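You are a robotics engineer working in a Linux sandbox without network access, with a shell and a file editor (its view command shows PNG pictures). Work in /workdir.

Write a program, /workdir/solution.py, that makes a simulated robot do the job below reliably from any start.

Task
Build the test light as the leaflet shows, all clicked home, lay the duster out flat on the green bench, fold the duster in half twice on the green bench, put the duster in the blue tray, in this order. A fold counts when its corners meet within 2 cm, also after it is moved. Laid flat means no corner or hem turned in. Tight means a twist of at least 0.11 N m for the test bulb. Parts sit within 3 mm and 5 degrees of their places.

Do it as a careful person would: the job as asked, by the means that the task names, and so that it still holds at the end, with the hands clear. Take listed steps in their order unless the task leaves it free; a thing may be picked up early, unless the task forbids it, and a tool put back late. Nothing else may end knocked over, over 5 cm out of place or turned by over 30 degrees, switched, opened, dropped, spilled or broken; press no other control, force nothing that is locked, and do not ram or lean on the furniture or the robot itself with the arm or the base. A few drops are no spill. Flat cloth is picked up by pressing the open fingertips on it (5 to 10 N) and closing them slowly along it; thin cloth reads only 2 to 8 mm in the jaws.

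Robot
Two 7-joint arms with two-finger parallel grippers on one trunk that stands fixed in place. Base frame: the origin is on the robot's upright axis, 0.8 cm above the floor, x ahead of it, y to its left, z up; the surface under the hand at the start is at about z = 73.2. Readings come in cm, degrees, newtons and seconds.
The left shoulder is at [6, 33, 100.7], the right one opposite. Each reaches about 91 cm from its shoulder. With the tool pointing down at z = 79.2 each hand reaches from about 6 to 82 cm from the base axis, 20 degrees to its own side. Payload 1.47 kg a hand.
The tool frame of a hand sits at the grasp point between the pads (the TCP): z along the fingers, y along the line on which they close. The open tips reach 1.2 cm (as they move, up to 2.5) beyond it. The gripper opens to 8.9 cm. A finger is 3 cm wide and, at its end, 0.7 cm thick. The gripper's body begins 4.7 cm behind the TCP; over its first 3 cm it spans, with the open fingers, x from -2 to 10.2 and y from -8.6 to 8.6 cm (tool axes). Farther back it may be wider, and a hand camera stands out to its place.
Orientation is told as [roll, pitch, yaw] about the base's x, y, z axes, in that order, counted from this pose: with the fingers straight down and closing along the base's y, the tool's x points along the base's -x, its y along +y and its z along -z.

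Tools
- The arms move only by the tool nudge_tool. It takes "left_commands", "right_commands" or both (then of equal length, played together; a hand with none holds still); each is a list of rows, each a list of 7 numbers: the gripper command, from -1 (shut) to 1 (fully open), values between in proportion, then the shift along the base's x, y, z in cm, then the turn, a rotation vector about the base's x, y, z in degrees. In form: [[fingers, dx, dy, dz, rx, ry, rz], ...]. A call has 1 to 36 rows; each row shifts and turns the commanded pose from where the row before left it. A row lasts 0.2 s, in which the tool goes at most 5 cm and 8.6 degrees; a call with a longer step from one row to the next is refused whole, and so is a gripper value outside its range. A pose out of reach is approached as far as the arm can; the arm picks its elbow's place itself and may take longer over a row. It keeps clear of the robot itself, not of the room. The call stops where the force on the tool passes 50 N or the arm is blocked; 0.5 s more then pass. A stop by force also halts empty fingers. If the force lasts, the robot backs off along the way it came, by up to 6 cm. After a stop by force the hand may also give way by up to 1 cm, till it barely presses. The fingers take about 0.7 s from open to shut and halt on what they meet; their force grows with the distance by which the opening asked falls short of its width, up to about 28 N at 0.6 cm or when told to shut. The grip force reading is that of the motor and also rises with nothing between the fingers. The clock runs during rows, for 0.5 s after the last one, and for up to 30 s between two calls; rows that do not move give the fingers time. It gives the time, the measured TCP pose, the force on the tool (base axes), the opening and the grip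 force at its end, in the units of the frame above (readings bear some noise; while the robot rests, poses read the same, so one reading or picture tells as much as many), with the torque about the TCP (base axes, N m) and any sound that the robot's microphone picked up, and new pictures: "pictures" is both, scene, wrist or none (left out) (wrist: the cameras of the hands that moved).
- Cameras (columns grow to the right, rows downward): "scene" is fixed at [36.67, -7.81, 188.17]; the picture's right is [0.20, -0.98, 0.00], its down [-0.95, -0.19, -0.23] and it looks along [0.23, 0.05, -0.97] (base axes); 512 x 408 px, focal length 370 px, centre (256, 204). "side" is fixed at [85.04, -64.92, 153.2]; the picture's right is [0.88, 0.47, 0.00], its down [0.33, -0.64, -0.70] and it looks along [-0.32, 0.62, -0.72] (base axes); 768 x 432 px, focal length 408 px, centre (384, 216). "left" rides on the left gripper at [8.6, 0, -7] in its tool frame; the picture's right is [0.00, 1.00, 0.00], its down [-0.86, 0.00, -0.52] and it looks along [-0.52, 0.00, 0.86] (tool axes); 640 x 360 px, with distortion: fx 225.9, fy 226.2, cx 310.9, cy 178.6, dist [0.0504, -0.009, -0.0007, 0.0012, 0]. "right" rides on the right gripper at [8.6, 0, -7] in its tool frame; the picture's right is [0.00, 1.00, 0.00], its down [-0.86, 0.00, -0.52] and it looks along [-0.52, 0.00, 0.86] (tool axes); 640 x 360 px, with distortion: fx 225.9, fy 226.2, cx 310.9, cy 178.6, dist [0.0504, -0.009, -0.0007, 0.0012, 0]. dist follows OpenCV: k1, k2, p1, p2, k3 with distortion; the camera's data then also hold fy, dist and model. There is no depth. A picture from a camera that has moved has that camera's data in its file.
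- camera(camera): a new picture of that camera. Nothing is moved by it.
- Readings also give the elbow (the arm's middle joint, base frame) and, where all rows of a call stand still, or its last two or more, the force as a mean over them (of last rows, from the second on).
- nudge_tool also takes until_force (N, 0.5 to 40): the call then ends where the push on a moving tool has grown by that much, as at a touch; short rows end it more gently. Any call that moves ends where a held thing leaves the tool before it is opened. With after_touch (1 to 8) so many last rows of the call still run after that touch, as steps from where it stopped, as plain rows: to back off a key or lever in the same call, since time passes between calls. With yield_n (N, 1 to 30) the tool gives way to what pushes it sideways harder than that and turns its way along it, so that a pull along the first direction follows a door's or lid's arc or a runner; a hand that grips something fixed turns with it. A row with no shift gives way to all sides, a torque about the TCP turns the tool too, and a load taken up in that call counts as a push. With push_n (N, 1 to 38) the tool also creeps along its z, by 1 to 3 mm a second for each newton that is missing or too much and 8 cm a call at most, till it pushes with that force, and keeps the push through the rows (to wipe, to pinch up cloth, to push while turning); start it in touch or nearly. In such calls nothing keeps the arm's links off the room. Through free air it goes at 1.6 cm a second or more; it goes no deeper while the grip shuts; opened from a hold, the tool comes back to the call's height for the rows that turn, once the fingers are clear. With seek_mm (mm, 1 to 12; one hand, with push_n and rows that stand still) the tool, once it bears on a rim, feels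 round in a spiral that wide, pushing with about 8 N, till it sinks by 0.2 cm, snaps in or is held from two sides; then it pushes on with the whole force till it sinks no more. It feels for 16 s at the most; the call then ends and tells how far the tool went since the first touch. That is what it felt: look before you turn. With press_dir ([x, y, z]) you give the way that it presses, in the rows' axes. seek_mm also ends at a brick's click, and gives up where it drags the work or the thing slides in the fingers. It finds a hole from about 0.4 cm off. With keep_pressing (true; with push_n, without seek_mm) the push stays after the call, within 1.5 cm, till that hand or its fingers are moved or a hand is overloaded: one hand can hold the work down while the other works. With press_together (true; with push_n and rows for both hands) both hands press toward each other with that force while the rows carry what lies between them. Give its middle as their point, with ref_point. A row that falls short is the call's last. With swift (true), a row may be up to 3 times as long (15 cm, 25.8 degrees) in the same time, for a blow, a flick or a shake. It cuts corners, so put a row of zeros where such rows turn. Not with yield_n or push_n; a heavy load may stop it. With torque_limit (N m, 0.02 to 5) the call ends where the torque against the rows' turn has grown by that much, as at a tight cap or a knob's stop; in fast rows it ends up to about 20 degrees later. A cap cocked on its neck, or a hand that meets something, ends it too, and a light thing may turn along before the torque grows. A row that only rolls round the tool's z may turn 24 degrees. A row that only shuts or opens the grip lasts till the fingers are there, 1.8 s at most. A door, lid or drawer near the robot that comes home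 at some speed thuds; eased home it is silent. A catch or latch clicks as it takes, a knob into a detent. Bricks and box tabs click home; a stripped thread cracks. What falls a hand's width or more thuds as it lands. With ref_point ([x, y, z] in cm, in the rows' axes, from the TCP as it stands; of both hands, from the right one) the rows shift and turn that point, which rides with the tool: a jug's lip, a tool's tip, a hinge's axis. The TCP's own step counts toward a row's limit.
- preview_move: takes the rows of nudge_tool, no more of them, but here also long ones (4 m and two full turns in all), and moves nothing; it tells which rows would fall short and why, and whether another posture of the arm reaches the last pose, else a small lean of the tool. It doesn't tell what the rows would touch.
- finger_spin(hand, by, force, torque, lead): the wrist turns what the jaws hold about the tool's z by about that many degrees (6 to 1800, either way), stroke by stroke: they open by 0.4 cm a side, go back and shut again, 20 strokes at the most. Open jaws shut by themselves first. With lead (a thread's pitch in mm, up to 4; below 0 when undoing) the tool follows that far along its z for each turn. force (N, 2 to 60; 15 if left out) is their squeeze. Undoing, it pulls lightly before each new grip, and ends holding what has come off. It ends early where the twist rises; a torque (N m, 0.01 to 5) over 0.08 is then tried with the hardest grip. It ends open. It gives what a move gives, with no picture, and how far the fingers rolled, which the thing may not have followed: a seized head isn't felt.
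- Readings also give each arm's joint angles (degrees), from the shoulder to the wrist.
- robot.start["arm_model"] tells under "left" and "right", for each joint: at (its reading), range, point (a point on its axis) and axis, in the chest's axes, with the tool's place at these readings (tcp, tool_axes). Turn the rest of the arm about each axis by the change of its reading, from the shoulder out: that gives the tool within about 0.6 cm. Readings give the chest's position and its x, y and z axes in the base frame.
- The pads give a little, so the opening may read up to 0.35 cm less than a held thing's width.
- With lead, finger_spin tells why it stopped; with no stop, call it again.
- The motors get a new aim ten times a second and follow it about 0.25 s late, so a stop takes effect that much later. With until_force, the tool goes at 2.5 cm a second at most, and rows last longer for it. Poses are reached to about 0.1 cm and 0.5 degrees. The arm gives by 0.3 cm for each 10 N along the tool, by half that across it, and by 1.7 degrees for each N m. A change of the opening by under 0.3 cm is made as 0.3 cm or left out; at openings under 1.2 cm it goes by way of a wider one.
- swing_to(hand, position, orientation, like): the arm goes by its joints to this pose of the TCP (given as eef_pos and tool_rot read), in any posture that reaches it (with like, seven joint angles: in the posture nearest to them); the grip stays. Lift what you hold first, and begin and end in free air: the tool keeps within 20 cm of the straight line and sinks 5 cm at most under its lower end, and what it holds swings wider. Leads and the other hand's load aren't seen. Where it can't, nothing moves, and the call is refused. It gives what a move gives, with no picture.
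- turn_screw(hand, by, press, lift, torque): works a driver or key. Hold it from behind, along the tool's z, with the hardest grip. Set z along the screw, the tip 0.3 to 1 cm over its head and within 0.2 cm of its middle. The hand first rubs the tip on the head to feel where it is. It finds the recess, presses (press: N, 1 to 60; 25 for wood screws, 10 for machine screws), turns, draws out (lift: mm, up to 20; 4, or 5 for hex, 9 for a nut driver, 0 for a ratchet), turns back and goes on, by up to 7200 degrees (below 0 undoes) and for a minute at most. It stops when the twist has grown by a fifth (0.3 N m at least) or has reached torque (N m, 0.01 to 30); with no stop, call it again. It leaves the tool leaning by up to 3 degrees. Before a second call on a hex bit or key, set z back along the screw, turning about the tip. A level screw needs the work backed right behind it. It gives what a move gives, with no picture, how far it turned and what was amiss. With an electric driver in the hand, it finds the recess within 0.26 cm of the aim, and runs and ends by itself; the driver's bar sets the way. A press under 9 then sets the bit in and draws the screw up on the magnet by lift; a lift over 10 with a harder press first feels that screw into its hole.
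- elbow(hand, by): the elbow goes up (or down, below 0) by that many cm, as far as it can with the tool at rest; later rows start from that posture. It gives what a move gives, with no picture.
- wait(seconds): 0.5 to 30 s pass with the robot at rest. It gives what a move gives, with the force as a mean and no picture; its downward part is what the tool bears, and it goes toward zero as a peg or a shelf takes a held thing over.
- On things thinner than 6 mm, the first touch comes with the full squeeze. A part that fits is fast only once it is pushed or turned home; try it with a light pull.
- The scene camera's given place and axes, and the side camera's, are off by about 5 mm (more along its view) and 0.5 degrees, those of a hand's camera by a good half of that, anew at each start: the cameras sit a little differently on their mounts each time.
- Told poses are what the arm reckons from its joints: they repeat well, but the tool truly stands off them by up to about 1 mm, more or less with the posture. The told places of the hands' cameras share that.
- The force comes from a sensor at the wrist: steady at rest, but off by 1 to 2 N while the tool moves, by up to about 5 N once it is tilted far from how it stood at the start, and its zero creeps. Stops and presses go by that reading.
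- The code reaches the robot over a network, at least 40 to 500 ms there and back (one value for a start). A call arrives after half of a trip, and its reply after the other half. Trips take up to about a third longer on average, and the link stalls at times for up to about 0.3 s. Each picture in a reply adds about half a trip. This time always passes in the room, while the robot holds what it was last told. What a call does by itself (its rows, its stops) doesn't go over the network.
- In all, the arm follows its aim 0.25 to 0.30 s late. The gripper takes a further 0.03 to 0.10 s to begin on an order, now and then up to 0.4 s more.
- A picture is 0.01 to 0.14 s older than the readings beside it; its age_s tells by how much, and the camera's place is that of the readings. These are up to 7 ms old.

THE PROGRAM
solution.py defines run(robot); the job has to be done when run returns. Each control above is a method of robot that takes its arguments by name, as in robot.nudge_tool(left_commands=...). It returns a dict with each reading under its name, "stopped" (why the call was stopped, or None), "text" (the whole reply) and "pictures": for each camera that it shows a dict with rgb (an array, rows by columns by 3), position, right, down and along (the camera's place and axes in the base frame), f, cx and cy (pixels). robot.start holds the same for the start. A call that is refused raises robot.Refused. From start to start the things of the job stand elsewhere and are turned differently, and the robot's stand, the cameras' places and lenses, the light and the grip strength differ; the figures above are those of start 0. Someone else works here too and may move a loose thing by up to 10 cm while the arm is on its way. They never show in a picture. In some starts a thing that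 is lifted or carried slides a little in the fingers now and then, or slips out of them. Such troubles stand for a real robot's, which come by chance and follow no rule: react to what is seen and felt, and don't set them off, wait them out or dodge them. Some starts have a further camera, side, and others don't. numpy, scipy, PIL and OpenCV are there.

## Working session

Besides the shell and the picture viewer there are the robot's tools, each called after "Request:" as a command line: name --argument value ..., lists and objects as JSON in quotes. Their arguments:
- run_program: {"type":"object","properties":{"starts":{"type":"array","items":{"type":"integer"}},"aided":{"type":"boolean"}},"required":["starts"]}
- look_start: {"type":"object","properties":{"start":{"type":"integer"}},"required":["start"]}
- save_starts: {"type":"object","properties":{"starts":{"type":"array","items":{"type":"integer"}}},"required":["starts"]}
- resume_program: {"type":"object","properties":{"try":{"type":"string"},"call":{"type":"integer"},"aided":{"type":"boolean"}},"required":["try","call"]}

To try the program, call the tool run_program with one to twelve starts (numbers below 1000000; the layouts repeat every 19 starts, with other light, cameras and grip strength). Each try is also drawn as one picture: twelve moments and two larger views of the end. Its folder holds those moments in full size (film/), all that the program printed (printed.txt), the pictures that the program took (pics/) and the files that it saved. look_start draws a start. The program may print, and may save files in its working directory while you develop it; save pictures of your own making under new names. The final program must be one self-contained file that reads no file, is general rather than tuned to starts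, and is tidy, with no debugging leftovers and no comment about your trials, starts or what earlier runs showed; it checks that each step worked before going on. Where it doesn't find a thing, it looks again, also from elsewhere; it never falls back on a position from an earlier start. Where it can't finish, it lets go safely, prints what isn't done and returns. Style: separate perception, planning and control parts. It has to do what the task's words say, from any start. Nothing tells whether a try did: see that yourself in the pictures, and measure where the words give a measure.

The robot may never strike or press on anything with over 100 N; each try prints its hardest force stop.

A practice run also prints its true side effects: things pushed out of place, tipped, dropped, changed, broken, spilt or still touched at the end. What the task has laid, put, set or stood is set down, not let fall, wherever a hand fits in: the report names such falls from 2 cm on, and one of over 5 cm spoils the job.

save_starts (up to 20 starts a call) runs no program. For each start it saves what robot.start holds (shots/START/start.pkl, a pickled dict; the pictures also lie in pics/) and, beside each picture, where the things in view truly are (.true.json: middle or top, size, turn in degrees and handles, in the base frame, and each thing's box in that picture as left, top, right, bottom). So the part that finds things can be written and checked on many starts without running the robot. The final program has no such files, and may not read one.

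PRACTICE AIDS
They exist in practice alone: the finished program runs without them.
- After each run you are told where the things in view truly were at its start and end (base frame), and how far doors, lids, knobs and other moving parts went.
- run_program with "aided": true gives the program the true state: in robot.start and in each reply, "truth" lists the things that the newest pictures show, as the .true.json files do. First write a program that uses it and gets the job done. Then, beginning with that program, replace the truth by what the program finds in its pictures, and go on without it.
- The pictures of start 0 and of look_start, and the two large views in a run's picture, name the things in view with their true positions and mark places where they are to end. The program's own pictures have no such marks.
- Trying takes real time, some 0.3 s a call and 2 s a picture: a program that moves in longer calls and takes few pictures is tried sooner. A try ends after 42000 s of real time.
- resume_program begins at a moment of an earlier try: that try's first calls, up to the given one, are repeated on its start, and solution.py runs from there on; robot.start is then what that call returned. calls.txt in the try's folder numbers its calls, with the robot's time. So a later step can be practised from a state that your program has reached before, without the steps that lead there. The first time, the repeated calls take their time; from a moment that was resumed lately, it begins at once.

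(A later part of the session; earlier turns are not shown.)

```bash
cd /workdir && cat src/30_cloth.py src/40_arm.py src/45_space.py
```

```text
class Outline:
    """The outline of the duster or the tray, seen from above."""

    CELL = 0.125

    def __init__(self, places, patch, seen):
        contour = max(cv2.findContours(patch.astype(np.uint8), cv2.RETR_EXTERNAL, cv2.CHAIN_APPROX_NONE)[0], key=len)[:, 0]
        disc = (length(grid((-2.5, -2.5), (2.5, 2.5), self.CELL)) <= 2.5).astype(np.float32)
        edge = contour[:, 1], contour[:, 0]
        self.points, self.middle, self.area = places[edge], places[patch].mean(0), patch.sum() * self.CELL ** 2
        self.hidden = self.points[~ndimage.binary_erosion(seen, iterations=4, border_value=1)[edge]]
        sums = cv2.filter2D(at_height(places, 1) * patch[..., None], -1, disc / disc.sum())[edge]
        self.sharpness = 1 - 2 * sums[:, 2]
        self.inward = unit(sums[:, :2] / sums[:, 2:] - self.points)
        self.yaw = cv2.minAreaRect(self.points.astype(np.float32))[2]

    @classmethod
    def find(cls, views, colour, height, low, high):
        """The largest patch of that colour within the rectangle, or None."""
        places = grid(low, high, cls.CELL)
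        points = at_height(places, height)
        own = sum(view.sample(view.colours[colour], points) for view in views)
        seen = sum(view.sample(view.unhidden, points) for view in views)
        patches, count = ndimage.label(ndimage.binary_opening(own > 0.5 * seen))
        sizes = np.bincount(patches.ravel())[1:] * cls.CELL ** 2
        if not count or sizes.max() < 40:
            return None
        return cls(places, ndimage.binary_fill_holes(patches == np.argmax(sizes) + 1), seen > 0.5)

    def axes(self, direction=(1, 0)):
        """The direction of the sides that is nearest to the given one, and the one to the left of it."""
        yaw = self.yaw + 90 * np.round((bearing(direction) - self.yaw) / 90)
        return heading(np.array([yaw, yaw + 90]))

    def corners(self, direction=(1, 0)):
        """The corners as seen along that direction, indexed [behind or ahead, left or right]."""
        diagonals = np.array([[(-1, 1), (-1, -1)], [(1, 1), (1, -1)]]) @ self.axes(direction)
        return self.points[np.argmax(diagonals @ self.points.T, -1)]

    def corner_near(self, place, direction):
        """The corner within 9 cm of the place that points in that direction, or None."""
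        near = self.points[length(self.points - place) < 9]
        return near[np.argmax(near @ direction)] if len(near) else None

    def spans(self, direction=(1, 0)):
        """Where the outline begins and ends along that direction, from its middle, in six lanes from left to right."""
        along, across = self.axes(direction) @ (self.points - self.middle).T
        lanes = np.linspace(across.max() - 2.2, across.min() + 2.2, 6)
        return np.array([np.percentile(along[np.abs(across - lane) < 0.5], (25, 75)) for lane in lanes])

    def ends(self, direction=(1, 0)):
        """The middles of the side behind and of the side ahead."""
        return self.middle + np.outer(np.median(self.spans(direction), 0), self.axes(direction)[0])

    def is_seen_in(self, view, colour, height):
        """Whether the view shows the outline where it was."""
        inside, outside = (at_height(self.points + self.inward * depth, height) for depth in (0.7, -0.9))
        wrong = view.sample(view.colours["green"], inside) + view.sample(view.colours[colour], outside)
        return wrong.sum() < 0.25 * view.sample(view.unhidden, inside).sum() + 1


def is_flat(duster):
    """Whether the duster has its full size everywhere and four sharp corners."""
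    if duster.area < 0.945 * DUSTER_SIDE ** 2:
        return False
    widths = np.diff([duster.spans(axis) for axis in duster.axes()])
    sharpness = [duster.sharpness[length(duster.points - corner) < 0.6].max() for corner in duster.corners().reshape(4, 2)]
    return widths.min() > 0.955 * DUSTER_SIDE and min(sharpness) > 0.33


def is_folded(duster, folds):
    """Whether the duster has the shape that the folds give it; each is the direction in which its crease lies."""
    if not folds:
        return is_flat(duster)
    sizes = np.array([DUSTER_SIDE / 2, DUSTER_SIDE / len(folds)])
    if abs(duster.area / sizes.prod() - 1) > 0.2:
        return False
    excess = np.diff([duster.spans(axis) for axis in duster.axes(folds[0])])[..., 0] - sizes[:, None]
    return excess.min() > -2 and excess.max() < 2


# ======================================================================================
# Planning
# ======================================================================================


class Arm:
    """Kinematics of one arm in the base frame, for many postures at once."""

    def __init__(self, start, side):
        model, chest = start["arm_model"][side], np.array(start["chest position"])
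        self.zero = np.array(model["at"])
        self.low, self.high = np.array(model["range"]).T
        self.points, self.axes = np.array(model["point"]) + chest, unit(model["axis"])
        self.tool = pose_of(np.array(model["tcp"]) + chest, turn(turn_vector(np.array(model["tool_axes"]).T)))
        self.shoulder = self.points[0]

    def chain(self, joints):
        """Tool poses, joint places and joint axes for postures of shape (n, 7)."""
        motion = np.broadcast_to(np.eye(4), (len(joints), 4, 4))
        places, axes = [], []
        for point, axis, angle in zip(self.points, self.axes, (joints - self.zero).T):
            places.append(motion[:, :3, :3] @ point + motion[:, :3, 3])
            axes.append(motion[:, :3, :3] @ axis)
            rotation = turn(angle[:, None] * axis)
            motion = motion @ pose_of(point - rotation @ point, rotation)
        return motion @ self.tool, np.stack(places, 1), np.stack(axes, 1)

    def refine(self, joints, poses, rounds, ease=np.ones(7)):
        """Moves the postures toward the tool poses, and tells which get there with room to spare."""
        for _ in range(rounds):
            tool, places, axes = self.chain(joints)
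            twist = np.radians(turn_vector(poses[:, :3, :3] @ np.swapaxes(tool[:, :3, :3], 1, 2)))
            error = np.concatenate([(poses[:, :3, 3] - tool[:, :3, 3]) / 30, twist], 1)
            rates = np.concatenate([np.cross(axes, tool[:, None, :3, 3] - places) / 30, axes], 2) * ease[:, None]
            normal = rates @ np.swapaxes(rates, 1, 2) + 1e-3 * np.eye(7)
            step = ease * np.degrees(np.linalg.solve(normal, rates @ error[..., None])[..., 0])
            joints = joints + step * np.minimum(1, 20 / (np.abs(step).max(1, keepdims=True) + 1e-9))
        inside = np.all((joints > self.low + 3) & (joints < self.high - 3), 1)
        return joints, inside & (length(error) < 2e-3) & (joints[:, 3] > 24) & (joints[:, 3] < 177)

    def solve(self, poses):
        """Elbow-up postures for tool poses (n, 4, 4), and which of them are reached."""
        joints = np.tile([0.0, 15, 0, 105, 0, 60, 0], (len(poses), 1))
        wrist = poses[:, :3, 3] - 24 * poses[:, :3, 2]
        joints[:, 0] = bearing(wrist - self.shoulder) * np.sign(self.axes[0, 2])
        tool, _, axes = self.chain(joints)
        roll = np.swapaxes(tool[:, :3, :3], 1, 2) @ poses[:, :3, :3]
        sense = np.sign(np.sum(axes[:, 6] * tool[:, :3, 2], 1))
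        joints[:, 6] = sense * np.degrees(np.arctan2(roll[:, 1, 0] - roll[:, 0, 1], roll[:, 0, 0] + roll[:, 1, 1]))
        return self.refine(joints, poses, 16, np.array([1, 1, 0.5, 1, 1, 1, 1]))

    def follow(self, joints, poses):
        """The postures that the arm passes from `joints` along the poses, or None if it can't follow them."""
        postures = [np.array([joints], float)]
        for pose in poses:
            posture, reached = self.refine(postures[-1], pose[None], 4)
            if not reached[0]:
                return None
            postures.append(posture)
        return np.concatenate(postures)


class Space:
    """The obstacles on the bench and the wall beside it, and ways for a hand among them."""

    def __init__(self, points, wall):
        self.points, self.wall, self.straight_wrist_cost = points.astype(np.float32), wall, 0
        self.tree = cKDTree(points)

    def clearance(self, poses, opening, load=None):
        """Distance of the gripper and its load (points in the tool frame) from the obstacles, up to 3 cm."""
        boxes = gripper_boxes(opening).astype(np.float32)
        middles, halves = boxes.mean(1)[:, None], np.diff(boxes, axis=1) / 2
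        bulk = np.concatenate([box(*corners) * [1, side, 1] for corners in boxes[2:] for side in (1, -1)])
        gaps = []
        for pose in poses:
            outline = apply(pose, bulk)
            gap = min(3.0, 3 * outline[:, 2].min(), self.wall - 1 - outline[:, 1].max())
            local = (self.points - pose[:3, 3].astype(np.float32)) @ pose[:3, :3].astype(np.float32)
            local[:, 1] = np.abs(local[:, 1])
            local = local[(local[:, 2] < 5.5) & (local[:, 1] < 11.5) & (np.abs(local[:, 0] - 3) < 12)]
            beyond = np.abs(local - middles) - halves
            gap = (length(np.maximum(beyond, 0)) + np.minimum(beyond.max(-1), 0)).min(initial=gap)
            if load is not None:
                carried = apply(pose, load)
                gap = min(gap, carried[:, 2].min(), self.tree.query(carried, distance_upper_bound=3)[0].min())
            gaps.append(gap)
        return np.array(gaps)

    def elbow_room(self, hand, joints):
        """How far the arm's middle joints keep from the wall."""
        return self.wall - apply(inverse(hand.frame), hand.arm.chain(joints)[1][:, 2:6])[..., 1].max(1)

    def strain(self, hand, poses):
        """A cost for holding each pose: it grows near the arm's limits and is infinite beyond them."""
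        joints, reached = hand.arm.solve(hand.frame @ np.asarray(poses))
        spare = np.minimum(joints - hand.arm.low, hand.arm.high - joints)
        spare[:, 3] = np.minimum(joints[:, 3] - 33, 181 - joints[:, 3])
        room = self.elbow_room(hand, joints)
        cost = np.sum(np.maximum(30 - spare, 0) ** 2, 1) / 300 + 8 * (room < 12.5) * (13.5 - room)
        cost += self.straight_wrist_cost * (joints[:, 5] < 4)
        return np.where(reached & (spare[:, 3] > 5) & (room > 11), cost, np.inf)

    def cheapest(self, options, costs, opening, margin, roomy, lowest):
        """Index and cost of the cheapest option (a list of poses) that is clear of everything; a narrow gap costs more."""
        choice = None
        for index in np.argsort(costs):
            if costs[index] < lowest:
                gap = self.clearance(options[index], opening).min()
                cost = costs[index] + 3 * max(roomy - gap, 0)
                if gap >= margin and cost < lowest:
                    choice, lowest = index, cost
        return choice, lowest

    def best(self, hand, options, costs, opening, margin, roomy=1.0, lowest=np.inf):
        """Index and cost of the cheapest option that the hand reaches clear of everything."""
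        options, costs = np.asarray(options), np.asarray(costs, float)
        order, choice = np.argsort(costs), None
        for first in range(0, len(order), 40):
            batch = order[first:first + 40]
            batch = batch[costs[batch] < lowest]
            if not len(batch):
                break
            strains = self.strain(hand, options[batch].reshape(-1, 4, 4)).reshape(len(batch), -1).max(1)
            index, lowest = self.cheapest(options[batch], costs[batch] + strains, opening, margin, roomy, lowest)
            choice = choice if index is None else batch[index]
        return choice, lowest

    def passable(self, hand, postures, opening, margin, load=None):
        """Whether the hand keeps clear of the obstacles, and the elbow of the wall, in all the postures."""
        if postures is None:
            return False
        room, poses = self.elbow_room(hand, postures), inverse(hand.frame) @ hand.arm.chain(postures)[0]
        return room.min() > min(12, room[0] - 0.3) and self.clearance(poses, opening, load).min() >= margin

    def ways_up(self, hand, pose, joints, opening, load):
        """Poses in free air that the hand gets to from `pose` in a straight line, each with its usual posture."""
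        margin = min(1.0, self.clearance([pose], opening, load)[0] - 0.25)
        inward, ways = at_height(-heading(hand.outward(pose[:3, 3])), 0), []
        slants = [0 * inward, 0.3 * inward, -0.3 * inward, (0, -0.4, 0), 0.8 * inward]
        for rise in [0] + [level - pose[2, 3] for level in (9, 12, 15, 19, 23, 28) if level > pose[2, 3] + 1]:
            tops = np.array([shifted(pose, rise * (UP + slant)) for slant in slants])
            for top in tops[self.clearance(tops, opening, load) > 2]:
                postures = hand.arm.follow(joints, hand.frame @ np.array(hand.way(pose, top, 1.5)))
                if self.passable(hand, postures, opening, margin, load):
                    ways.append((top, postures[-1]))
                    break
        return ways

    def can_swing(self, hand, start, end, load):
        """Whether the way by the joints is clear between two stops, each a pose with its posture."""
        count = int(np.abs(start[1] - end[1]).max() / 7 + length((start[0] - end[0])[:3, 3]) / 3) + 2
        return self.passable(hand, np.linspace(start[1], end[1], count), hand.opening, 2, load)

    def detours(self, hand, goal):
        """Stops in the free air nearer to the shoulder, halfway round to the goal."""
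        outwards = np.array([hand.outward(pose[:3, 3]) for pose in (hand.aim, goal)])
        roll = wrap([azimuth_and_lean(pose)[0] for pose in (hand.aim, goal)] - outwards).mean()
        poses = np.array([pose_of(at_height(hand.shoulder[:2] + heading(outward) * reach, 22), attitude(outward + roll))
                          for reach in (48, 40) for outward in (outwards.mean(), *outwards)])
        return [(pose, posture) for pose, posture, reached in zip(poses, *hand.arm.solve(hand.frame @ poses)) if reached]

    def route(self, hand, goal, opening, load, direct):
        """The stops of the lowest clear way to the goal: straight up to the first, swings to the others, and down."""
        usual, final = hand.arm.solve(hand.frame @ np.array([hand.aim, goal]))[0]
        ups = (self.ways_up(hand, hand.aim, hand.read("joint angles"), hand.opening, load)
               or self.ways_up(hand, hand.aim, usual, hand.opening, load))
        downs = self.ways_up(hand, goal, final, opening, load)
        for stops in sorted(itertools.product(ups, downs), key=lambda stops: sum(pose[2, 3] for pose, _ in stops)):
            if direct and self.can_swing(hand, *stops, load):
                return stops
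        for detour in self.detours(hand, goal):
            up, down = (next((end for end in ends if self.can_swing(hand, end, detour, load)), None) for ends in (ups, downs))
            if up and down:
                return up, detour, down
        raise Mishap("there is no clear way for the hand")

    def parking(self, hand):
        """A pose in which the hand is out of the other one's way."""
        poses = np.array([pose_of(at_height(hand.shoulder[:2] + heading(angle) * reach, 25), attitude(angle))
                          for angle in range(-45, 46, 5) for reach in (38, 45)])
        costs = np.abs(poses[:, 1, 3] - (50 if hand.side == "left" else -42)) / 5 + np.maximum(poses[:, 0, 3] + 12, 0) / 8
        choice, _ = self.best(hand, poses[:, None], costs, FULL_OPENING, 2.5)
        if choice is None:
            raise Mishap("there is no room to park the hand")
        return poses[choice]

    def hides(self, eyes, target):
        """Whether an obstacle stands between each eye and the target."""
        lines = target + unit(eyes - target)[:, None] * np.arange(1.5, 14, 0.5)[:, None]
        return self.tree.query(lines, distance_upper_bound=1)[0].min(1) < 0.9

    def viewpoint(self, hand, points, distance, direction=UP, roll=None):
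        """A tool pose from which the camera sees the points, from about that distance and direction."""
        target = np.mean(points, 0)
        outward, camera = hand.outward(target), hand.camera_model()
        unhidden = cv2.erode(camera.unhidden, np.ones((15, 15), np.uint8))
        sights = unit([(x, y, 1) for x in (0, -0.4, 0.4) for y in (-0.2, -0.42, 0.03)]) @ hand.mount[:3, :3].T
        present = wrap(azimuth_and_lean(hand.aim)[0] - outward)
        poses, costs = [], []
        for azimuth in range(-140, 141, 20):
            side, away = heading(outward + azimuth), heading(outward)
            turning = abs(azimuth - present) / 150 if roll is None else abs(azimuth - roll) / 25
            for lean, sight, far in itertools.product((0 * side, 18 * side, 35 * side, -15 * side, 20 * away, 38 * away),
                                                      sights, (1, 1.25)):
                rotation = attitude(outward + azimuth, lean)
                ray = rotation @ sight
                poses.append(pose_of(target - ray * distance * far - rotation @ hand.mount[:3, 3], rotation))
                costs.append(turning + length(lean) / 70 + 12 * length(ray + unit(direction)) ** 2 + 5 * (far - 1)
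                             + abs(sight[1]))
        poses, costs = np.array(poses), np.array(costs)
        seen = camera.sample(unhidden, (np.asarray(points) - poses[:, None, :3, 3]) @ poses[:, :3, :3]).mean(1)
        costs += 3 * self.hides((poses @ hand.mount)[:, :3, 3], target) + 40 * (1 - seen)
        costs[poses[:, 2, 3] < 6] = np.inf
        choice, _ = self.best(hand, poses[:, None], costs, FULL_OPENING, 1.5)
        if choice is None:
            raise Mishap("the hand's camera can't be brought there")
        return poses[choice]
```

```bash
cd /workdir && cat dev/trace.py dev/x1.py dev/w1.py dev/w2.py dev/j.py dev/v.py cl.sh lg.sh; sed -n 1,175p src/10_models.py | grep -n -i -E "duster|overh|inset|grip_d|hem_|press_|tug|turn_|stand|other_arm|tray|pad_|TIME" 
```

```text
import traceback
def after(cls,name,fn):
    f=getattr(cls,name)
    def g(self,*a,**k):
        x=f(self,*a,**k)
        try: fn(self,x,*a,**k)
        except Exception as e: log('traceerr',name,repr(e))
        return x
    setattr(cls,name,g)
def tr(p,h):
    t=TRUTH.get(TN[p])
    return '' if t is None else 'true %s t%d'%(apply(inverse(h.frame),t['centre']),t['tilt'])
def ps(p,P): return '%s t%.0f y%.0f'%(p.middle(P),tilt_of(P),bearing(-P[:3,2]) if abs(P[2,2])<.9 else bearing(P[:3,0]))
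TAG=['init']
_print=print
def print(*a,**k):
    _print(*a,**k)
    if 'file' not in k: log('PRINT #%d'%_N[0],*a)
after(Hand,'view',lambda h,v:keep(v,TAG[0],frame=h.frame,side=h.side))
after(Link,'call',lambda L,r,*a,**k:heard(r) and log('   #%d'%_N[0],heard(r)))
after(Workcell,'calibrate',lambda c,x,h,a:log('cal #%d'%_N[0],h.side,(inverse(true_frame(shot_truth(start_id()%19)))@h.frame)[:3,3],(inverse(h.told_mount)@h.mount)[:3,3]))
after(Workcell,'survey',lambda c,x,h,w=False:log('survey #%d v%d'%(_N[0],_V[0]),w,[(p.name[-4:],*p.middle(P)[:2].round().astype(int).tolist()) for p,P in c.scene.poses.items() if p not in c.scene.fitted]))
after(Builder,'inspect',lambda b,x,p:log('inspect #%d v%d'%(_N[0],_V[0]),p.name[-6:],x,ps(p,b.scene.poses[p]),tr(p,b.hand)))
after(TransferPlanner,'step',lambda s,t,h:log(' plan',s.hand.side,t and '%.0f>%.0f w%.1f o%.1f grip%s to %s'%(180-tilt_of(t.start@t.grip),180-tilt_of(t.goal@t.grip),t.width,t.opening,t.grip[:3,3],t.goal[:2,3].round(1))))
after(Builder,'take',lambda b,x,p,t:log(' took #%d'%_N[0],b.hand.opening))
_sd=Builder.set_down
def sd(b,p,place,seat):
    TAG[0]='held'; b.hand.view(); TAG[0]=p.name[-4:]; log(' over #%d v%d'%(_N[0],_V[0]),(b.hand.pose-place)[:3,3],tr(p,b.hand)); n=_N[0]; x=_sd(b,p,place,seat); log(' set',x,_N[0]-n,(b.hand.pose-place)[:3,3],b.hand.force); return x
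Builder.set_down=sd
after(Builder,'latch_holder',lambda b,x,r:log(' latch #%d'%_N[0],x))
after(Builder,'press_home',lambda b,x,p:log(' pressed #%d'%_N[0],np.array(ZS[-3:])-ZS[-4]))
ZS=[]
after(Hand,'touch',lambda h,x,p,*a,**k:ZS.extend([p[2,3],h.pose[2,3]]))
after(Hand,'bear',lambda h,x,*a,**k:ZS.append(h.pose[2,3]))
TW=[]
after(Hand,'nudge',lambda h,x,*a,**k:TW.append(h.twist) if 'twist' in k else 'torque_limit' in k and log(' stroke #%d'%_N[0],x[:30]))
after(Builder,'wring',lambda b,x,*a:(log(' wring #%d'%_N[0],x,np.array(TW[-12:])),TW.clear()))
after(Hand,'bear',lambda h,x,f,*a,**k:f>100 and log('  bear #%d'%_N[0],f,h.force,h.pose[:3,3]))
def save_state(c,name,folder=None):
    pickle.dump(dict(hands=[(h.frame,h.mount,h.told_mount,h.is_calibrated,h.asked) for h in c.hands],parked=[h.side for h in c.parked],low=c.scene.low,high=c.scene.high,clutter=c.scene.clutter,poses={KIT.index(p):P for p,P in c.scene.poses.items()},fitted=[KIT.index(p) for p in c.scene.fitted],sounds=c.link.sounds,tray=c.scene.tray,folder=folder,call=_N[0]),open(name+'.state','wb')); folder or log('STATE',name,'#%d'%_N[0],'t%.0f'%c.link.reading['clock'])
def load_state(robot,path):
    fix_start(robot); c=Workcell(Link(robot)); d=pickle.load(open(path,'rb'))
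    for h,x in zip(c.hands,d['hands']): h.frame,h.mount,h.told_mount,h.is_calibrated,h.asked=x
    c.parked=[h for h in c.hands if h.side in d['parked']]; S=c.scene=Scene.__new__(Scene); S.low,S.high,S.clutter=d['low'],d['high'],d['clutter']; S.poses={KIT[i]:P for i,P in d['poses'].items()}; S.fitted=[KIT[i] for i in d['fitted']]; c.link.sounds+=d['sounds']; S.tray=d.get('tray'); c.folder=d.get('folder'); return c
after(Builder,'fit',lambda b,x,p:save_state(b.cell,p.name.split()[-1]))

def corners(F): return apply(inverse(F),TRUTH['duster']['own_corners'])
def gaps(F):
    C=corners(F); return np.sort([length(a-b) for a,b in itertools.combinations(C,2)])
_TOP=[0]; LAST=[None]
after(Hand,'view',lambda h,v:LAST.__setitem__(0,v))
def looked(f,d):
    v=LAST[0]; n=len(f.folds); half=(24,18,12)[n]; c=f.place if n==0 else d.middle; k=128/half; F=f.hand.frame
    im=v.sample(v.rgb,at_height(grid(c-half,c+half-1/k,1/k),f.level()))[::-1,::-1,::-1].copy(); C=corners(F)
    for i,p in enumerate(C): cv2.circle(im,(int((c[1]+half-p[1])*k),int((c[0]+half-p[0])*k)),2,[(0,0,255),(255,0,0),(0,0,0),(255,255,255)][i],1)
    G=gaps(F); tag='%d #%d f%d %.2f'%(start_id(),_N[0],n,[TRUTH['duster']['lies_open'],G[1],G[-1]][n]); cv2.putText(im,tag,(3,250),0,.5,(255,255,255),1); cv2.imwrite('top%02d.png'%_TOP[0],im); _TOP[0]+=1
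    more=''
    if n: A=d.axes(f.folds[0]); more='%s %s %s'%(np.diff(d.spans(A[0]))[[0,-1],0].round(1),np.diff(d.spans(A[1]))[[0,-1],0].round(1),np.r_[A@(C[:,:2]-d.middle).T,C.T[2:]].round(1).tolist())
    log('look',tag,'v%d'%_V[0],int(is_folded(d,f.folds)),'a%.2f'%(d.area/DUSTER_SIDE**2*2**n),d.middle.round(1),more,*(['oh%.1f/%.1f'%(f.scene.low[0]-d.ends()[0,0],-22.5-np.sort(C[:,0])[1])] if n and d.ends()[0,0]<-22 else []))
    save_state(f.cell,'c%d'%_N[0],{k:v for k,v in f.__dict__.items() if k not in('cell','scene','hand','lay')})
after(Folder,'look',looked)
after(Folder,'__init__',lambda f,x,c:log('folder #%d'%_N[0],f.place,f.scene.tray[:2,3],f.scene.low,f.scene.high))

def after_static(cls,name,fn):
    f=getattr(cls,name)
    def g(*a,**k):
        x=f(*a,**k)
        try: fn(x,*a,**k)
        except Exception as e: log('traceerr',name,repr(e))
        return x
    setattr(cls,name,staticmethod(g))
def near(h,n=1):
    C=corners(h.frame); p=apply(h.pose,[0,0,2.45]); return C[np.argsort(length(C-p))[:n]]
def slid(t,x,st):
    if len(t.hands)>1: log('  at edge #%d'%_N[0],*[near(h)[0].round(1) for h in t.hands],t.hands[0].read('wrist_force'))
after(Team,'slide',slid)
def hemlog(x,t,c,w):
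    C=corners(t.hands[0].frame); C=C[C[:,2]<4]; C=C[np.argsort(-C[:,1])]
    log('  hem #%d'%_N[0],c.hem.round(),x.round(1).tolist(),'true',(C-at_height(c.hem,0)).round(1).tolist(),*([apply(inverse(h.pose),near(h)[0]).round(1) for h in t.hands] if w>20 else []))
after_static(Folder,'find_hem',hemlog)
def glided(t,x,P,W,step):
    h=t.hands[0]; C=corners(h.frame); p=apply(h.pose,[0,0,2.45])
    if step<1: log('  scoop #%d'%_N[0],h.side[0],*[k.opening for k in t.hands],'y%.0f'%p[1],'z',*np.sort(C[:,2])[::-1].round(1)[:(C[:,2]>1).sum()]); cv2.imwrite('shot%03d_scoop.png'%_N[0],cv2.resize(h.view().rgb[60:360,110:510,::-1],(267,200),interpolation=cv2.INTER_AREA))
after(Team,'glide',glided)
def ds(c): return ' '.join('%s%s%d:%d/%d:%d>%d'%(s.hand.side[0],'+-'[s.facing<0],s.roll,s.last_roll,s.lean,s.last_lean,round(np.degrees(np.arctan2(p[:2,2]@c.along,-p[2,2])))) for s,p in zip(c.scoops,c.landing[-2]))+' w%.0f c%.0f'%(bearing(c.along),c.cost)
after_static(Folder,'take_hem',lambda x,t,c:log('  plan',ds(c)))
after(Link,'call',lambda L,r,n,**k:n=='nudge_tool' and 'short' in r['text'] and log('   #%d'%_N[0],'SHORT',extra(r)[:300]))
after(Link,'call',lambda L,r,n,**k:n=='elbow' and log('   elbow #%d'%_N[0],k['hand'][0],np.array(r[k['hand']+'_joint angles']).round().astype(int)))
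LIMIT[0]=1300
def shot(f,tag,z=8):
    L=f.cell.link; F=f.hand.frame; c=np.mean([h.pose[:3,3] for h in f.lay.hands],0)-[0,0,z]; ims=[]
    for cam in ('side','left'):
        try: p=L.robot.camera(camera=cam)['pictures'][cam]; _N[0]+=1
        except L.robot.Refused: _N[0]+=1; ims.append(np.zeros((200,200,3),np.uint8)); continue
        v=View(p,inverse(F)@View.told_pose(p)); n=140 if cam=='side' else 330
        ims.append(cv2.resize(cv2.getRectSubPix(v.rgb[...,::-1].copy(),(n,n),tuple(v.project(c)) if cam=='side' else (311,170)),(200,200),interpolation=cv2.INTER_AREA))
    cv2.imwrite('shot%03d_%s.png'%(_N[0],tag),np.hstack(ims))
class Done(Exception): pass
STOP=9
_l=Folder.look
def look(f):
    d=_l(f); G=gaps(f.hand.frame)
    if len(f.folds)>=STOP or f.folds and not is_folded(d,f.folds): raise Done
    return d
Folder.look=look
RESUME=None
def vary(k): pass
def run(robot):
    try:
        vary(start_id())
        if robot.start['clock']>1:
            c=load_state(robot,'/workdir/runs/'+RESUME[start_id()]+'.state'); f=Folder.__new__(Folder); f.cell,f.scene,f.hand=c,c.scene,c.left; f.lifts=0; f.__dict__.update(c.folder)
            f.finish()
        else: c=Workcell(Link(robot)); c.find_bench(); c.use(c.right); Folder(c).finish()
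    except Done: pass
    except Exception as e: log('EXC',repr(e),[(f.name,f.lineno) for f in traceback.extract_tb(e.__traceback__) if f.name!='g'][-6:])
QUIT=[True]
_lg=Hand.let_go
def lg(h):
    if QUIT[0]: raise Done
    _lg(h)
Hand.let_go=lg
RESUME=None; LIMIT[0]=2700
_run=run
def run(robot):
    try:
        if not RESUME: return _run(robot)
        c=load_state(robot,'/workdir/runs/'+RESUME+'.state')
        if c.folder: f=Folder.__new__(Folder); f.cell,f.scene,f.hand=c,c.scene,c.left; f.lifts=0; f.__dict__.update(c.folder)
        else:
            b=Builder(c)
            for p in KIT:
                if p not in c.scene.fitted: b.fit(p)
            f=Folder(c)
        f.finish()
    except Exception as e: log('EXC',repr(e),[(f.name,f.lineno) for f in traceback.extract_tb(e.__traceback__) if f.name!='g'][-6:])
class Done(Exception): pass
_l=Folder.look
def look(f):
    d=_l(f)
    if f.folds and not is_folded(d,f.folds): raise Done
    return d
Folder.look=look
LIMIT[0]=3300
_lg=Hand.let_go; _M=[0]
def lg(h):
    _M[0]+=_TOP[0]>0
    if _M[0]>8: raise Done
    _lg(h)
Hand.let_go=lg
def jl(L,r,n,**k):
    if n in('nudge_tool','swing_to','elbow'):
        log('   j #%d'%_N[0],n[:5],len(k.get('left_commands',())),np.array(r['left_joint angles']).round().astype(int),np.array(r['left_elbow']).round(),np.array(r['right_joint angles']).round().astype(int),extra(r)[:120] if 'elbow' in extra(r) else '')
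after(Link,'call',jl)
LIMIT[0]=800; STOP=9; RESUME={11:'126_start11/c146',17:'126_start17/c108',12:'126_start12/c223',7:'126_start7/c100'}
#!/bin/bash
# cloth log digest: cl.sh RUN [pattern] [max lines]
for d in /workdir/runs/$1*; do echo "== $(basename $d) $(grep ' f0 ' $d/log.txt | head -16 | awk '{printf "%s ",substr($6,3)} END {print $4}')"; sed -n '/ look /,$p' $d/log.txt | uniq | grep -v ' f0 ' | grep -E "${2:-.}" | cut -c6-175 | sed "s/  */ /g; s/[][,'()]//g" | head -${3:-18}; done
for d in /workdir/runs/$1*; do cut -c6-${3:-170} $d/log.txt | sed "s/  */ /g; s/[][,'()]//g" | tail -${2:-14}; done
2:# Shapes of the gripper, the kit, the duster and the tray
5:TIME_LIMIT = 2700  # Seconds on the robot's clock.
7:PAD_HALF_WIDTH = 1.55
14:DUSTER_SIDE = 27.4
15:TUG_OPENING, TURN_OPENING = 1.5, 7.5
16:OVERHANG = 1.7  # How far a hem juts over the bench's front edge to be scooped up.
17:CORNER_INSETS = 1.3, 2.2  # How far from its side the duster is held at a corner, by turns.
18:GRIP_DEPTH = 2.2  # How much of the duster a scoop takes between the fingers.
19:HEM_RUN = 3.0  # How far the hands have gone when the lower hem of the hanging duster comes to rest.
20:PRESS_HEIGHT = 0.4  # From here the fingertips feel their way down onto the cloth.
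21:TRAY_SIDE, TRAY_HEIGHT, TRAY_FLOOR = 20.0, 2.8, 0.4
28:    """How far the fingertips stand beyond the TCP."""
40:    return np.array([[(-PAD_HALF_WIDTH, pad, tip - 4), (PAD_HALF_WIDTH, pad + 0.68, tip)],
80:    return points[np.unique(np.round(points / step), axis=0, return_index=True)[1]]
141:STAND = skin([box((0, -14, -31), (9.7, 14, -26.7)), slab(12, 12, -26.7, 6)], 1.5)  # An arm's foot, from its shoulder.
142:OTHER_ARM = np.concatenate([STAND, skin([lathe((-16, 10.5), (14, 10.5))], 1.5)])
144:TRAY = slab(TRAY_SIDE, TRAY_SIDE, 0, TRAY_HEIGHT)
145:TRAY_SKIN = skin(fence(TRAY_SIDE - 1, TRAY_SIDE - 1, 0.5, 0, TRAY_HEIGHT), 0.6)
154:    """Whether the part stands in its seat, be it clicked home or not."""
```

```bash
cd /workdir && cat dev/hooks.py dev/fold1.py dev/why5.py dev/ed.py f1.sh; ls runs/135_start54 | head -30 | tr '\n' ' '; ./cl.sh 135_start54 . 14
```

```text
# ---------------- dev hooks ----------------
import os,time,json,glob,pickle
np.set_printoptions(precision=2,suppress=True,linewidth=190)
_T0=time.time(); _LOG=open('log.txt','w') if 'runs' in os.getcwd() else None
def log(*a): print('%4.0f'%(time.time()-_T0),*a,file=_LOG,flush=True)
def start_id(): return int(os.getcwd().split('start')[-1].split('_')[0])
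def shot_truth(i):
    T={}
    for f in glob.glob(f'/workdir/shots/{i}/pics/*.true.json'):
        for t in json.load(open(f))['things']:
            if t['name']=='blue tray' and 'top' not in t: continue
            T[t['name']]=t
    return T
def true_frame(T):
    b=T['green bench']; return pose_of(b['top'],turn(UP*(b['yaw']+90)))@pose_of([-12.5,18.5,0])
TRUTH={}; _N=[0]; LIMIT=[1500]
_call=Link.call
def _logged(self,name,**kw):
    _N[0]+=1
    if _N[0]==1: LIMIT.append(time.time())
    if time.time()-LIMIT[1]>LIMIT[0]: raise TimeoutError('watchdog')
    try: r=_call(self,name,**kw)
    except Mishap as e: log('   #',_N[0],e); raise
    for t in r.get('truth') or []:
        if t['name']=='blue tray' and 'top' not in t: continue
        TRUTH[t['name']]=t
    if r.get('stopped') and 'asked' not in r['stopped'] and 'seek_mm' not in kw: log('   #',_N[0],name,'STOPPED',r['stopped'])
    return r
Link.call=_logged
_V=[0]
def keep(v,tag,**extra):
    os.makedirs('v',exist_ok=True)
    d=dict(png=cv2.imencode('.png',v.rgb[...,::-1])[1],f=v.focal[0],fy=v.focal[1],cx=v.centre[0],cy=v.centre[1],dist=v.distortion,pose=v.pose,tool=v.tool,opening=v.opening,truth=dict(TRUTH),call=_N[0],**extra)
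    pickle.dump(d,open('v/%03d_%s.pkl'%(_V[0],tag),'wb')); _V[0]+=1
def loadv(f):
    d=pickle.load(open(f,'rb')); d['rgb']=cv2.imdecode(d['png'],1)[...,::-1]; v=View(d,d['pose'],d['tool'],d['opening']); v.d=d; return v
def extra(r): return ' | '.join(l.split('; the commanded')[0] for l in r['text'].split('\n') if not l.startswith(('left_','right_','chest','clock','right joints','left joints','stops so far')))
def fix_start(robot):
    """resume support"""
    d=pickle.load(open(f'/workdir/shots/{start_id()%19}/start.pkl','rb'))
    if 'arm_model' not in robot.start or robot.start.get('clock',1)>0:
        r=robot.wait(seconds=1); r['arm_model']=d['arm_model']
        r['pictures']={c:robot.camera(camera=c)['pictures'][c] for c in('left','right','scene')}
        robot.start=r
def rig(robot):
    fix_start(robot)
    L=Link(robot); T=shot_truth(start_id()); F=true_frame(T); TRUTH.update(T)
    l,r=Hand(L,'left'),Hand(L,'right'); l.frame=r.frame=F
    for h in (l,r): h.asked=0 if h.read('grasp_force')>8 else h.opening
    for t in robot.start.get('truth') or []:
        if t['name']!='blue tray': TRUTH[t['name']]=t
    return L,l,r,F
def tipp(p,R,w): return pose_of(np.array(p,float)-R[:,2]*tip_reach(w),R)
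def heard(r): return ' '.join(l for l in r['text'].split('\n') if l.startswith('heard'))
TN={HOLDER:'bulb holder',RING:'skirt ring',BULB:'test bulb',SWITCH:'switch module',FUSE:'fuse bridge',PROBE:'probe terminal',NEON:'pilot neon'}
import sys; sys.path.insert(0,'dev'); from fold0 import *
def ds(c): return '---' if not c else ' '.join('%s%s%d,%d/%d,%d>%d'%(s.hand.side[0],'+-'[s.facing<0],s.roll,s.last_roll,s.lean,s.last_lean,round(np.degrees(np.arctan2(p[:2,2]@c.along,-p[2,2])))) for s,p in zip(c.scoops,c.landing[-2]))+' %.0f,%.0f w%.0f c%.0f'%(*c.hem,bearing(c.along),c.cost)
def real(k):
    C,S=setup(k); F=sorted(glob.glob('runs/12[03]_start%d/c*.state'%k))
    if F:
        d=pickle.load(open(F[-1],'rb')); S.low,S.high,S.clutter,S.tray=d['low'],d['high'],d['clutter'],d['tray']
    return C,S
if __name__=='__main__':
  for k in map(int,sys.argv[1:]):
    C,S=real(k); t=time.time(); P=FoldPlanner(S,C.hands); o=[ds(P.first_fold(27.4))+' %.0fs'%(time.time()-t)]
    for plan,size in ((P.second_fold,27.2),(P.stow,13.6)):
        t=time.time(); p=P.scooping_place(plan,size); o.append('y%.0f %s %.0fs'%(p[1],ds(plan(p+np.outer((-size/2,size/2),BACK))),time.time()-t))
    print('%2d'%k,' | '.join(o),flush=True)
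import sys; sys.path.insert(0,'dev'); from fold1 import *
import collections
np.set_printoptions(precision=1,suppress=True,linewidth=200)
for k in map(int,sys.argv[1:]):
    C,S=real(k); P=FoldPlanner(S,C.hands); N=collections.Counter(); b=P.best; c=P.carry
    def best(hand,options,costs,opening,lowest=np.inf):
        x=b(hand,options,costs,opening,lowest); N[hand.side,len(options),bool(np.isfinite(x[1]))]+=1
        if not np.isfinite(x[1]) and N[hand.side,len(options),False]%7==1:
            sp=P.spaces[hand]; o=options[len(options)//2]; j,r=hand.arm.solve(hand.frame@o); print('  ',hand.side,o[-1,:3,3],'j4 %.0f %.0f j6 %.0f j7 %.0f elb %.1f'%(j[:,3].min(),j[:,3].max(),j[:,5].min(),abs(j[:,6]).max(),sp.elbow_room(hand,j).min()),sp.clearance(o,opening).min().round(1))
        return x
    def carry(s,y,a,o,ap,l): print('pair',y,[(x.facing,x.roll,x.last_roll,x.lean,x.last_lean) for x in s],len(l)); return c(s,y,a,o,ap,l)
    P.best=best; P.carry=carry; print(k,ds(P.first_fold(27.4)),dict(N))
def sub(f,a,b,n=1):
    f='/workdir/src/'+f if not '/' in f else f
    import glob; f=glob.glob(f+'*')[0]
    s=open(f).read(); assert s.count(a)>=1,(f,a); open(f,'w').write(s.replace(a,b) if n==0 else s.replace(a,b,n))
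def block(f,start,end,new):
    """replace from the line holding `start` up to (not including) the text `end` (None: end of file)"""
    import glob; f=glob.glob('/workdir/src/'+f+'*')[0]
    s=open(f).read(); i=s.index(start); j=len(s) if end is None else s.index(end,i+len(start)); open(f,'w').write(s[:i]+new+s[j:])
./build.sh; (python dev/fold1.py 0 1 2 3 4 5 6 7 8 > /tmp/a.txt & python dev/fold1.py 9 10 11 12 13 14 15 16 17 18 > /tmp/b.txt; wait); cat /tmp/a.txt /tmp/b.txt
bridge.state bulb.state c605.state c614.state c623.state c635.state c644.state c656.state c665.state c695.state c707.state c714.state c721.state c728.state c735.state c742.state c749.state c756.state c763.state c770.state c777.state c784.state c791.state c798.state c805.state c812.state c819.state c826.state c833.state c840.state == 135_start54 29 43 46 55 58 75 96 #665
 at edge #673 -24. 39.9 0.  -24.2 13.1 0.   0.5 -0.1 6.5
 #676 SHORT left hand out of reach approached as far as the arm can: row 3 row 3: the arm would meet the robots body; short by 0.4 cm and 3.0 degrees
 scoop #677 l 0.15 0.15 y39 z 2.5 2.5
 plan l+-240/15-12>12 r+00/2010>30 w0 c24
 hem #684 -9. 27. -1.0 -0.8 -1.1 0.0 true -1.2 13.1 0.0 -1.3 -14.0 0.0  0.5 -0. 1.4 -0.6 0. 1.4
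look 54 #695 f1 0.96 v105 1 a0.99 -3.5 26.4 13.2 13.3 26.9 27.9 -6.1 -6.2 -7.1 -6.7 13.0 -13.3 -13.6 13.5 0.1 0.2 0.0 0.0
look 54 #707 f1 1.10 v107 1 a1.00 -10.3 20.  13.4 13.4 27.2 27.9 -6.0 -6.0 -7.0 -6.4 13.2 -13.3 -13.7 13.5 0.0 0.2 0.0 -0.4 oh1.6/1.0
PRINT #710 The duster: it has moved; looking again.
look 54 #714 f1 1.10 v109 1 a1.00 -10.3 20.  13.4 13.4 27.2 28.  -6.0 -6.0 -7.0 -6.4 13.2 -13.3 -13.7 13.5 0.0 0.2 0.0 -0.4 oh1.6/1.0
PRINT #717 The duster: it has moved; looking again.
look 54 #721 f1 1.10 v111 1 a1.00 -10.3 20.  13.3 13.5 27.2 28.  -5.9 -6.1 -7.1 -6.3 13.3 -13.3 -13.6 13.6 0.0 0.2 0.0 -0.4 oh1.7/1.0
PRINT #724 The duster: it has moved; looking again.
look 54 #728 f1 1.10 v113 1 a1.00 -10.3 20.  13.3 13.4 27.2 28.  -6.0 -6.0 -7.0 -6.4 13.2 -13.3 -13.7 13.5 0.0 0.2 0.0 -0.4 oh1.8/1.0
PRINT #731 The duster: it has moved; looking again.
```

```bash
cd /workdir && cat > /tmp/a.py <<'E'
import sys; sys.path.insert(0,'dev'); from lib import *
import glob
v0=loadv(glob.glob('runs/135_start54/v/107_*')[0]); v1=loadv(glob.glob('runs/135_start54/v/108_*')[0])
d=Outline.find([v0],'yellow',0.35,(-26.5,-10),(30,67))
im=v1.rgb[...,::-1].copy()
ins,out=(at_height(d.points+d.inward*k,0.35) for k in (0.7,-0.9))
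g=v1.sample(v1.colours['green'],ins); y=v1.sample(v1.colours['yellow'],out); u=v1.sample(v1.unhidden,ins)
print(g.sum(),y.sum(),u.sum(),len(u),v1.pose[:3,3])
for p,w in list(zip(v1.project(ins),g))+list(zip(v1.project(out),y)):
    if np.all(np.abs(p)<2000): cv2.circle(im,tuple(int(x) for x in p),1,(0,0,255) if w>.5 else (255,0,0),-1)
cv2.imwrite('m.png',np.vstack([v0.rgb[...,::-1],im]))
E
python /tmp/a.py; cat src/20_view.py | head -70
```

```text
76.237305 272.167 572.0 572 [-14.93  12.31  33.85]
# ======================================================================================
# Perception
# ======================================================================================


class View:
    """One picture with the camera that took it, placed in the work frame."""

    def __init__(self, picture, pose, tool=None, opening=None):
        self.rgb = np.ascontiguousarray(picture["rgb"])
        self.focal = np.array([picture["f"], picture.get("fy", picture["f"])])
        self.centre = np.array([picture["cx"], picture["cy"]])
        self.distortion = np.array(picture.get("dist", np.zeros(5)), float)
        self.pose, self.tool, self.opening = pose, tool, opening

    @staticmethod
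    def told_pose(picture):
        axes = np.column_stack([picture["right"], picture["down"], picture["along"]])
        return pose_of(picture["position"], turn(turn_vector(axes)))

    @property
    def eye(self):
        return self.pose[:3, 3]

    def project(self, points):
        local = (np.asarray(points, float) - self.eye) @ self.pose[:3, :3]
        x, y = np.moveaxis(local[..., :2] / np.maximum(local[..., 2:], 0.2), -1, 0)
        k1, k2, p1, p2, k3 = self.distortion
        r = np.minimum(x * x + y * y, 4)
        gain = 1 + r * (k1 + r * (k2 + r * k3)) + 2 * np.clip(p1 * y + p2 * x, -0.1, 0.1)
        return np.stack([x * gain + p2 * r, y * gain + p1 * r], -1) * self.focal + self.centre

    def rays(self, pixels):
        flat = ((np.asarray(pixels, float) - self.centre) / self.focal).reshape(-1, 1, 2)
        ideal = cv2.undistortPoints(flat, np.eye(3), self.distortion).reshape(np.shape(pixels))
        return unit(at_height(ideal, 1)) @ self.pose[:3, :3].T

    def on_level(self, pixels, z):
        """Where the pixels' rays meet the level plane at height z."""
        rays = self.rays(pixels)
        return self.eye + rays * (z - self.eye[2]) / np.minimum(rays[..., 2:], -1e-3)

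    @cached_property
    def unhidden(self):
        """1 where the picture shows the room, 0 where the hand's own fingers are in the way."""
        mask = np.ones(self.rgb.shape[:2], np.uint8)
        if self.tool is not None:
            for corners, side in itertools.product(gripper_boxes(self.opening)[:5], (1, -1)):
                pixels = self.project(apply(self.tool, box(*corners) * [1, side, 1]))
                cv2.fillConvexPoly(mask, cv2.convexHull(np.clip(pixels, -4000, 4000).astype(np.int32)), 0)
        return cv2.erode(mask, np.ones((9, 9), np.uint8), borderValue=0).astype(np.float32)

    @cached_property
    def colours(self):
        """A mask for each colour name. Colours are judged against the bench's green, which evens out the light."""
        red, green, blue = np.moveaxis(np.log(cv2.GaussianBlur(self.rgb.astype(np.float32), (0, 0), 0.7) + 6), -1, 0)
        shades = np.stack([red - green, blue - green, green])
        bench = np.all(np.abs(shades[:2] + 0.24) < 0.22, 0) & (shades[0] + shades[1] < -0.25) & (green > 3.6)
        usual = np.median(shades[:, bench], 1) if bench.sum() > 2000 else np.array([-0.17, -0.21, 4.75])
        warmth, blueness, light = shades - usual[:, None, None]
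        masks = {"green": (warmth < 0.115 + 0.12 * np.minimum(light + 0.7, 0)) & (np.abs(blueness + 0.08) < 0.32),
                 "blue": (blueness - warmth > 0.45) & (light > -1.8),
                 "red": (warmth > 0.8) & (warmth + light > -0.6) & (blueness > -0.4),
                 "yellow": (blueness < -0.4) & (warmth + 0.3 * blueness < 0.33)}
        rest = ~np.any(list(masks.values()), 0)
        masks["wood"] = rest & (warmth > 0.42) & (blueness < -0.1) & (light > -1.0)
        masks["brown"] = rest & ~masks["wood"] & ((warmth > 0.25) & (light < 0.1) | (light < -1.7))
        masks["black"] = rest & (warmth < 0.28) & (light < np.minimum(6 * (blueness - 0.13), 0).clip(-0.8))
        masks["pale"] = rest & (warmth < 0.34) & (np.abs(blueness) < 0.25) & (light > -0.85)
        masks["pale"] = masks["pale"] * np.where(masks["black"], 0.4, 1)
```

View /workdir/m.png

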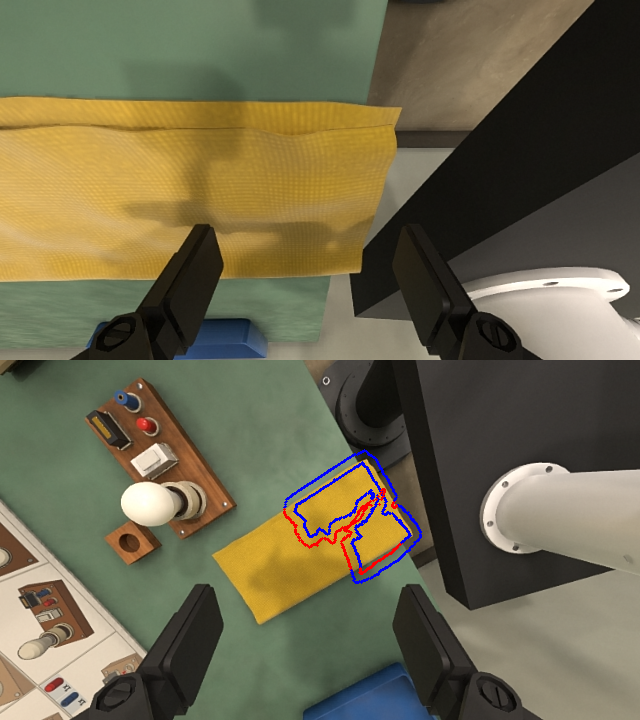

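```bash
cd /workdir && sed -i 's/107_/106_/; s/108_/107_/' /tmp/a.py && sed -i "s/np.vstack(\[v0.rgb\[...,::-1\],im\])/im/" /tmp/a.py && python /tmp/a.py
```

```text
0.0 144.27734 458.10547 526 [-20.6    9.17   6.92]
```

View /workdir/m.png

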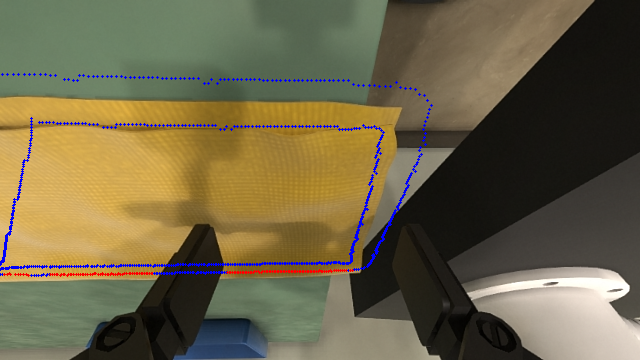

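```bash
cd /workdir && for d in runs/12[69]* runs/13[0-5]*; do echo -n "$(basename $d): "; grep -E " look .* f[12] | scoop " $d/log.txt | awk '{ if ($2=="look") printf "%s=%s ", $5,$6; else printf "[%s] ",$5 }' | tr ' ' '\n' | uniq | tr '\n' ' '; echo; done | cut -c1-170
```

```text
126_start1: [0.14] f1=0.99 f1=1.12 [0.22] f2=1.09 f2=1.17 [0.32] f2=0.83 
126_start11: 
126_start12: [0.0] 
126_start14: 
126_start17: [0.15] 
126_start7: 
129_start10: 
130_start10: [0.16] 
131_start10: 
132_start10: [0.16] 
133_start10: [0.16] f1=1.33 
134_start17: [0.15] f1=0.57 f1=0.51 [0.2] f2=1.46 f2=1.59 [0.32] f2=1.18 
135_start39: [0.16] f1=0.62 f1=0.52 f1=0.57 [0.72] f2=16.42 
135_start40: [0.17] f1=0.51 [0.2] f2=1.41 f2=1.33 [0.31] f2=1.26 
135_start42: [0.15] f1=0.37 f1=0.42 [0.15] f2=2.18 f2=2.28 [0.33] f2=2.77 
135_start43: 
135_start44: 
135_start45: [0.16] f1=0.75 f1=0.81 [0.2] f2=1.04 f2=1.22 [0.33] f2=0.62 
135_start46: [0.15] f1=0.32 f1=0.36 f1=0.41 [0.2] f2=0.85 f2=0.82 [0.33] f2=0.87 
135_start49: [0.16] f1=1.23 f1=1.15 [0.21] f2=1.14 f2=1.15 [0.32] f2=1.75 
135_start50: [0.15] f1=1.61 [0.2] f2=1.46 f2=1.71 [0.32] f2=1.65 
135_start51: [0.15] f1=1.02 f1=0.99 [0.2] f2=2.13 f2=1.99 [0.35] f2=2.10 
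135_start52: [0.15] f1=0.77 f1=0.68 [0.18] f2=0.83 f2=1.10 [0.22] f2=2.34 
135_start54: [0.15] f1=0.96 f1=1.10 
```

```bash
cd /workdir && cat > dev/res.py <<'E'
import sys,glob,re,numpy as np,ast
np.set_printoptions(precision=1,suppress=True,linewidth=200,sign=' ')
for d in sorted(sum((glob.glob('runs/%s_*'%a) for a in sys.argv[2:]),[])):
    plan=None; n=0
    for l in open(d+'/log.txt'):
        if '  plan ' in l and ' w' in l and ' c' in l and 'grip' not in l: plan=l.split('plan ')[1].strip()
        if ' look ' in l and plan and '[[' in l:
            f=int(l.split()[4][1]); C=np.array(ast.literal_eval(l[l.index('[['):l.index(']]')+2])).T; sp=re.findall(r'\[([^\[\]]*)\]',l)[1:3]
            if f==int(sys.argv[1]) and f>n:
                if f==1:
                    o=[]
                    for s in (1,-1):
                        P=C[np.sign(C[:,1])==s]; P=P[np.argsort(P[:,2])]; o.append((P[-1]-P[0])[:2])
                    print(d[5:].replace('_start',' '),plan.ljust(46),l.split()[5],*o,sp)
                else:
                    P=C[np.argsort(C[:,2])]; print(d[5:].replace('_start',' '),plan.ljust(30),l.split()[5],*(P[1:,:2]-P[0,:2]),P[:,2],sp)
            n=f; plan=None
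E
python dev/res.py 1 '12[0-9]' '13[0-9]'
```

```text
125 10 l+-0/0/20/10>30 r+0/0/20/10>30 w0 c3           0.22 [ 0.  -0.2] [ 0.1  0.1] ['13.3 13.2', '27.4 27.7']
126 1 l+-0/0/20/10>30 r+0/24/15/10>30 w0 c10         0.99 [-0.1  0. ] [-1.   0.4] ['13.5 13.4', '27.3 27.7']
133 10 l+-17,0/15,-12>30 r+17,0/15,-12>30 w0 c17      1.33 [ 0.4 -0.2] [ 0.2  1. ] ['13.4 13.1', '27.5 27.8']
134 17 l+-10,0/20,10>18 r+0,0/20,10>30 w0 c8          0.57 [-0.1  0. ] [-0.4  0.4] ['13.3 13.4', '27.4 27.6']
135 39 l+0,0/20,10>30 r+17,17/15,10>30 w0 c12         0.62 [ 0.6 -0.1] [ 0.2  0.2] ['13.2 13.3', '27. 28.']
135 40 l+-10,0/20,0>30 r+10,10/20,10>24 w-180 c11     0.51 [ 0.  -0.4] [-0.3 -0.4] ['13.3 13.3', '27.4 27.6']
135 42 l+-10,0/20,0>30 r+0,0/20,10>30 w-180 c6        0.37 [ 0.  0.] [-0.2  0.3] ['13.5 13.1', '27.3 27.9']
135 45 l-17,0/20,-12>30 r-10,0/15,10>12 w-180 c27     0.75 [ 0.5 -0.5] [-0.5  0.3] ['13.4 13.3', '27.  27.6']
135 46 l+-10,0/20,0>30 r+0,0/20,10>12 w-180 c15       0.32 [-0.1 -0.3] [-0.2 -0.1] ['13.1 13.4', '27.2 27.6']
135 49 l+-10,0/20,10>30 r+0,0/20,10>30 w-180 c4       1.23 [ 1.   0.5] [ 1.1 -0.3] ['13.5 13.3', '27.4 28.1']
135 50 l-24,0/15,-12>30 r+10,0/20,10>24 w-180 c25     1.61 [ 0.  -1.6] [-0.7  0. ] ['13.2 13.1', '27.3 27.5']
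135 51 l+-10,0/20,10>12 r+0,0/20,10>30 w0 c13         1.02 [-0.4  0.6] [ 0.3  1. ] ['13.6 12.3', '27.4 28. ']
135 52 l-0,0/20,10>30 r+0,0/20,10>30 w-180 c2         0.77 [ 0.3 -0.7] [-0.2  0.2] ['13.4 13.4', '27.2 27.9']
135 54 l+-24,0/15,-12>12 r+0,0/20,10>30 w0 c24        0.96 [ 0.6 -0.5] [ 0.9  0.3] ['13.2 13.3', '26.9 27.9']
```

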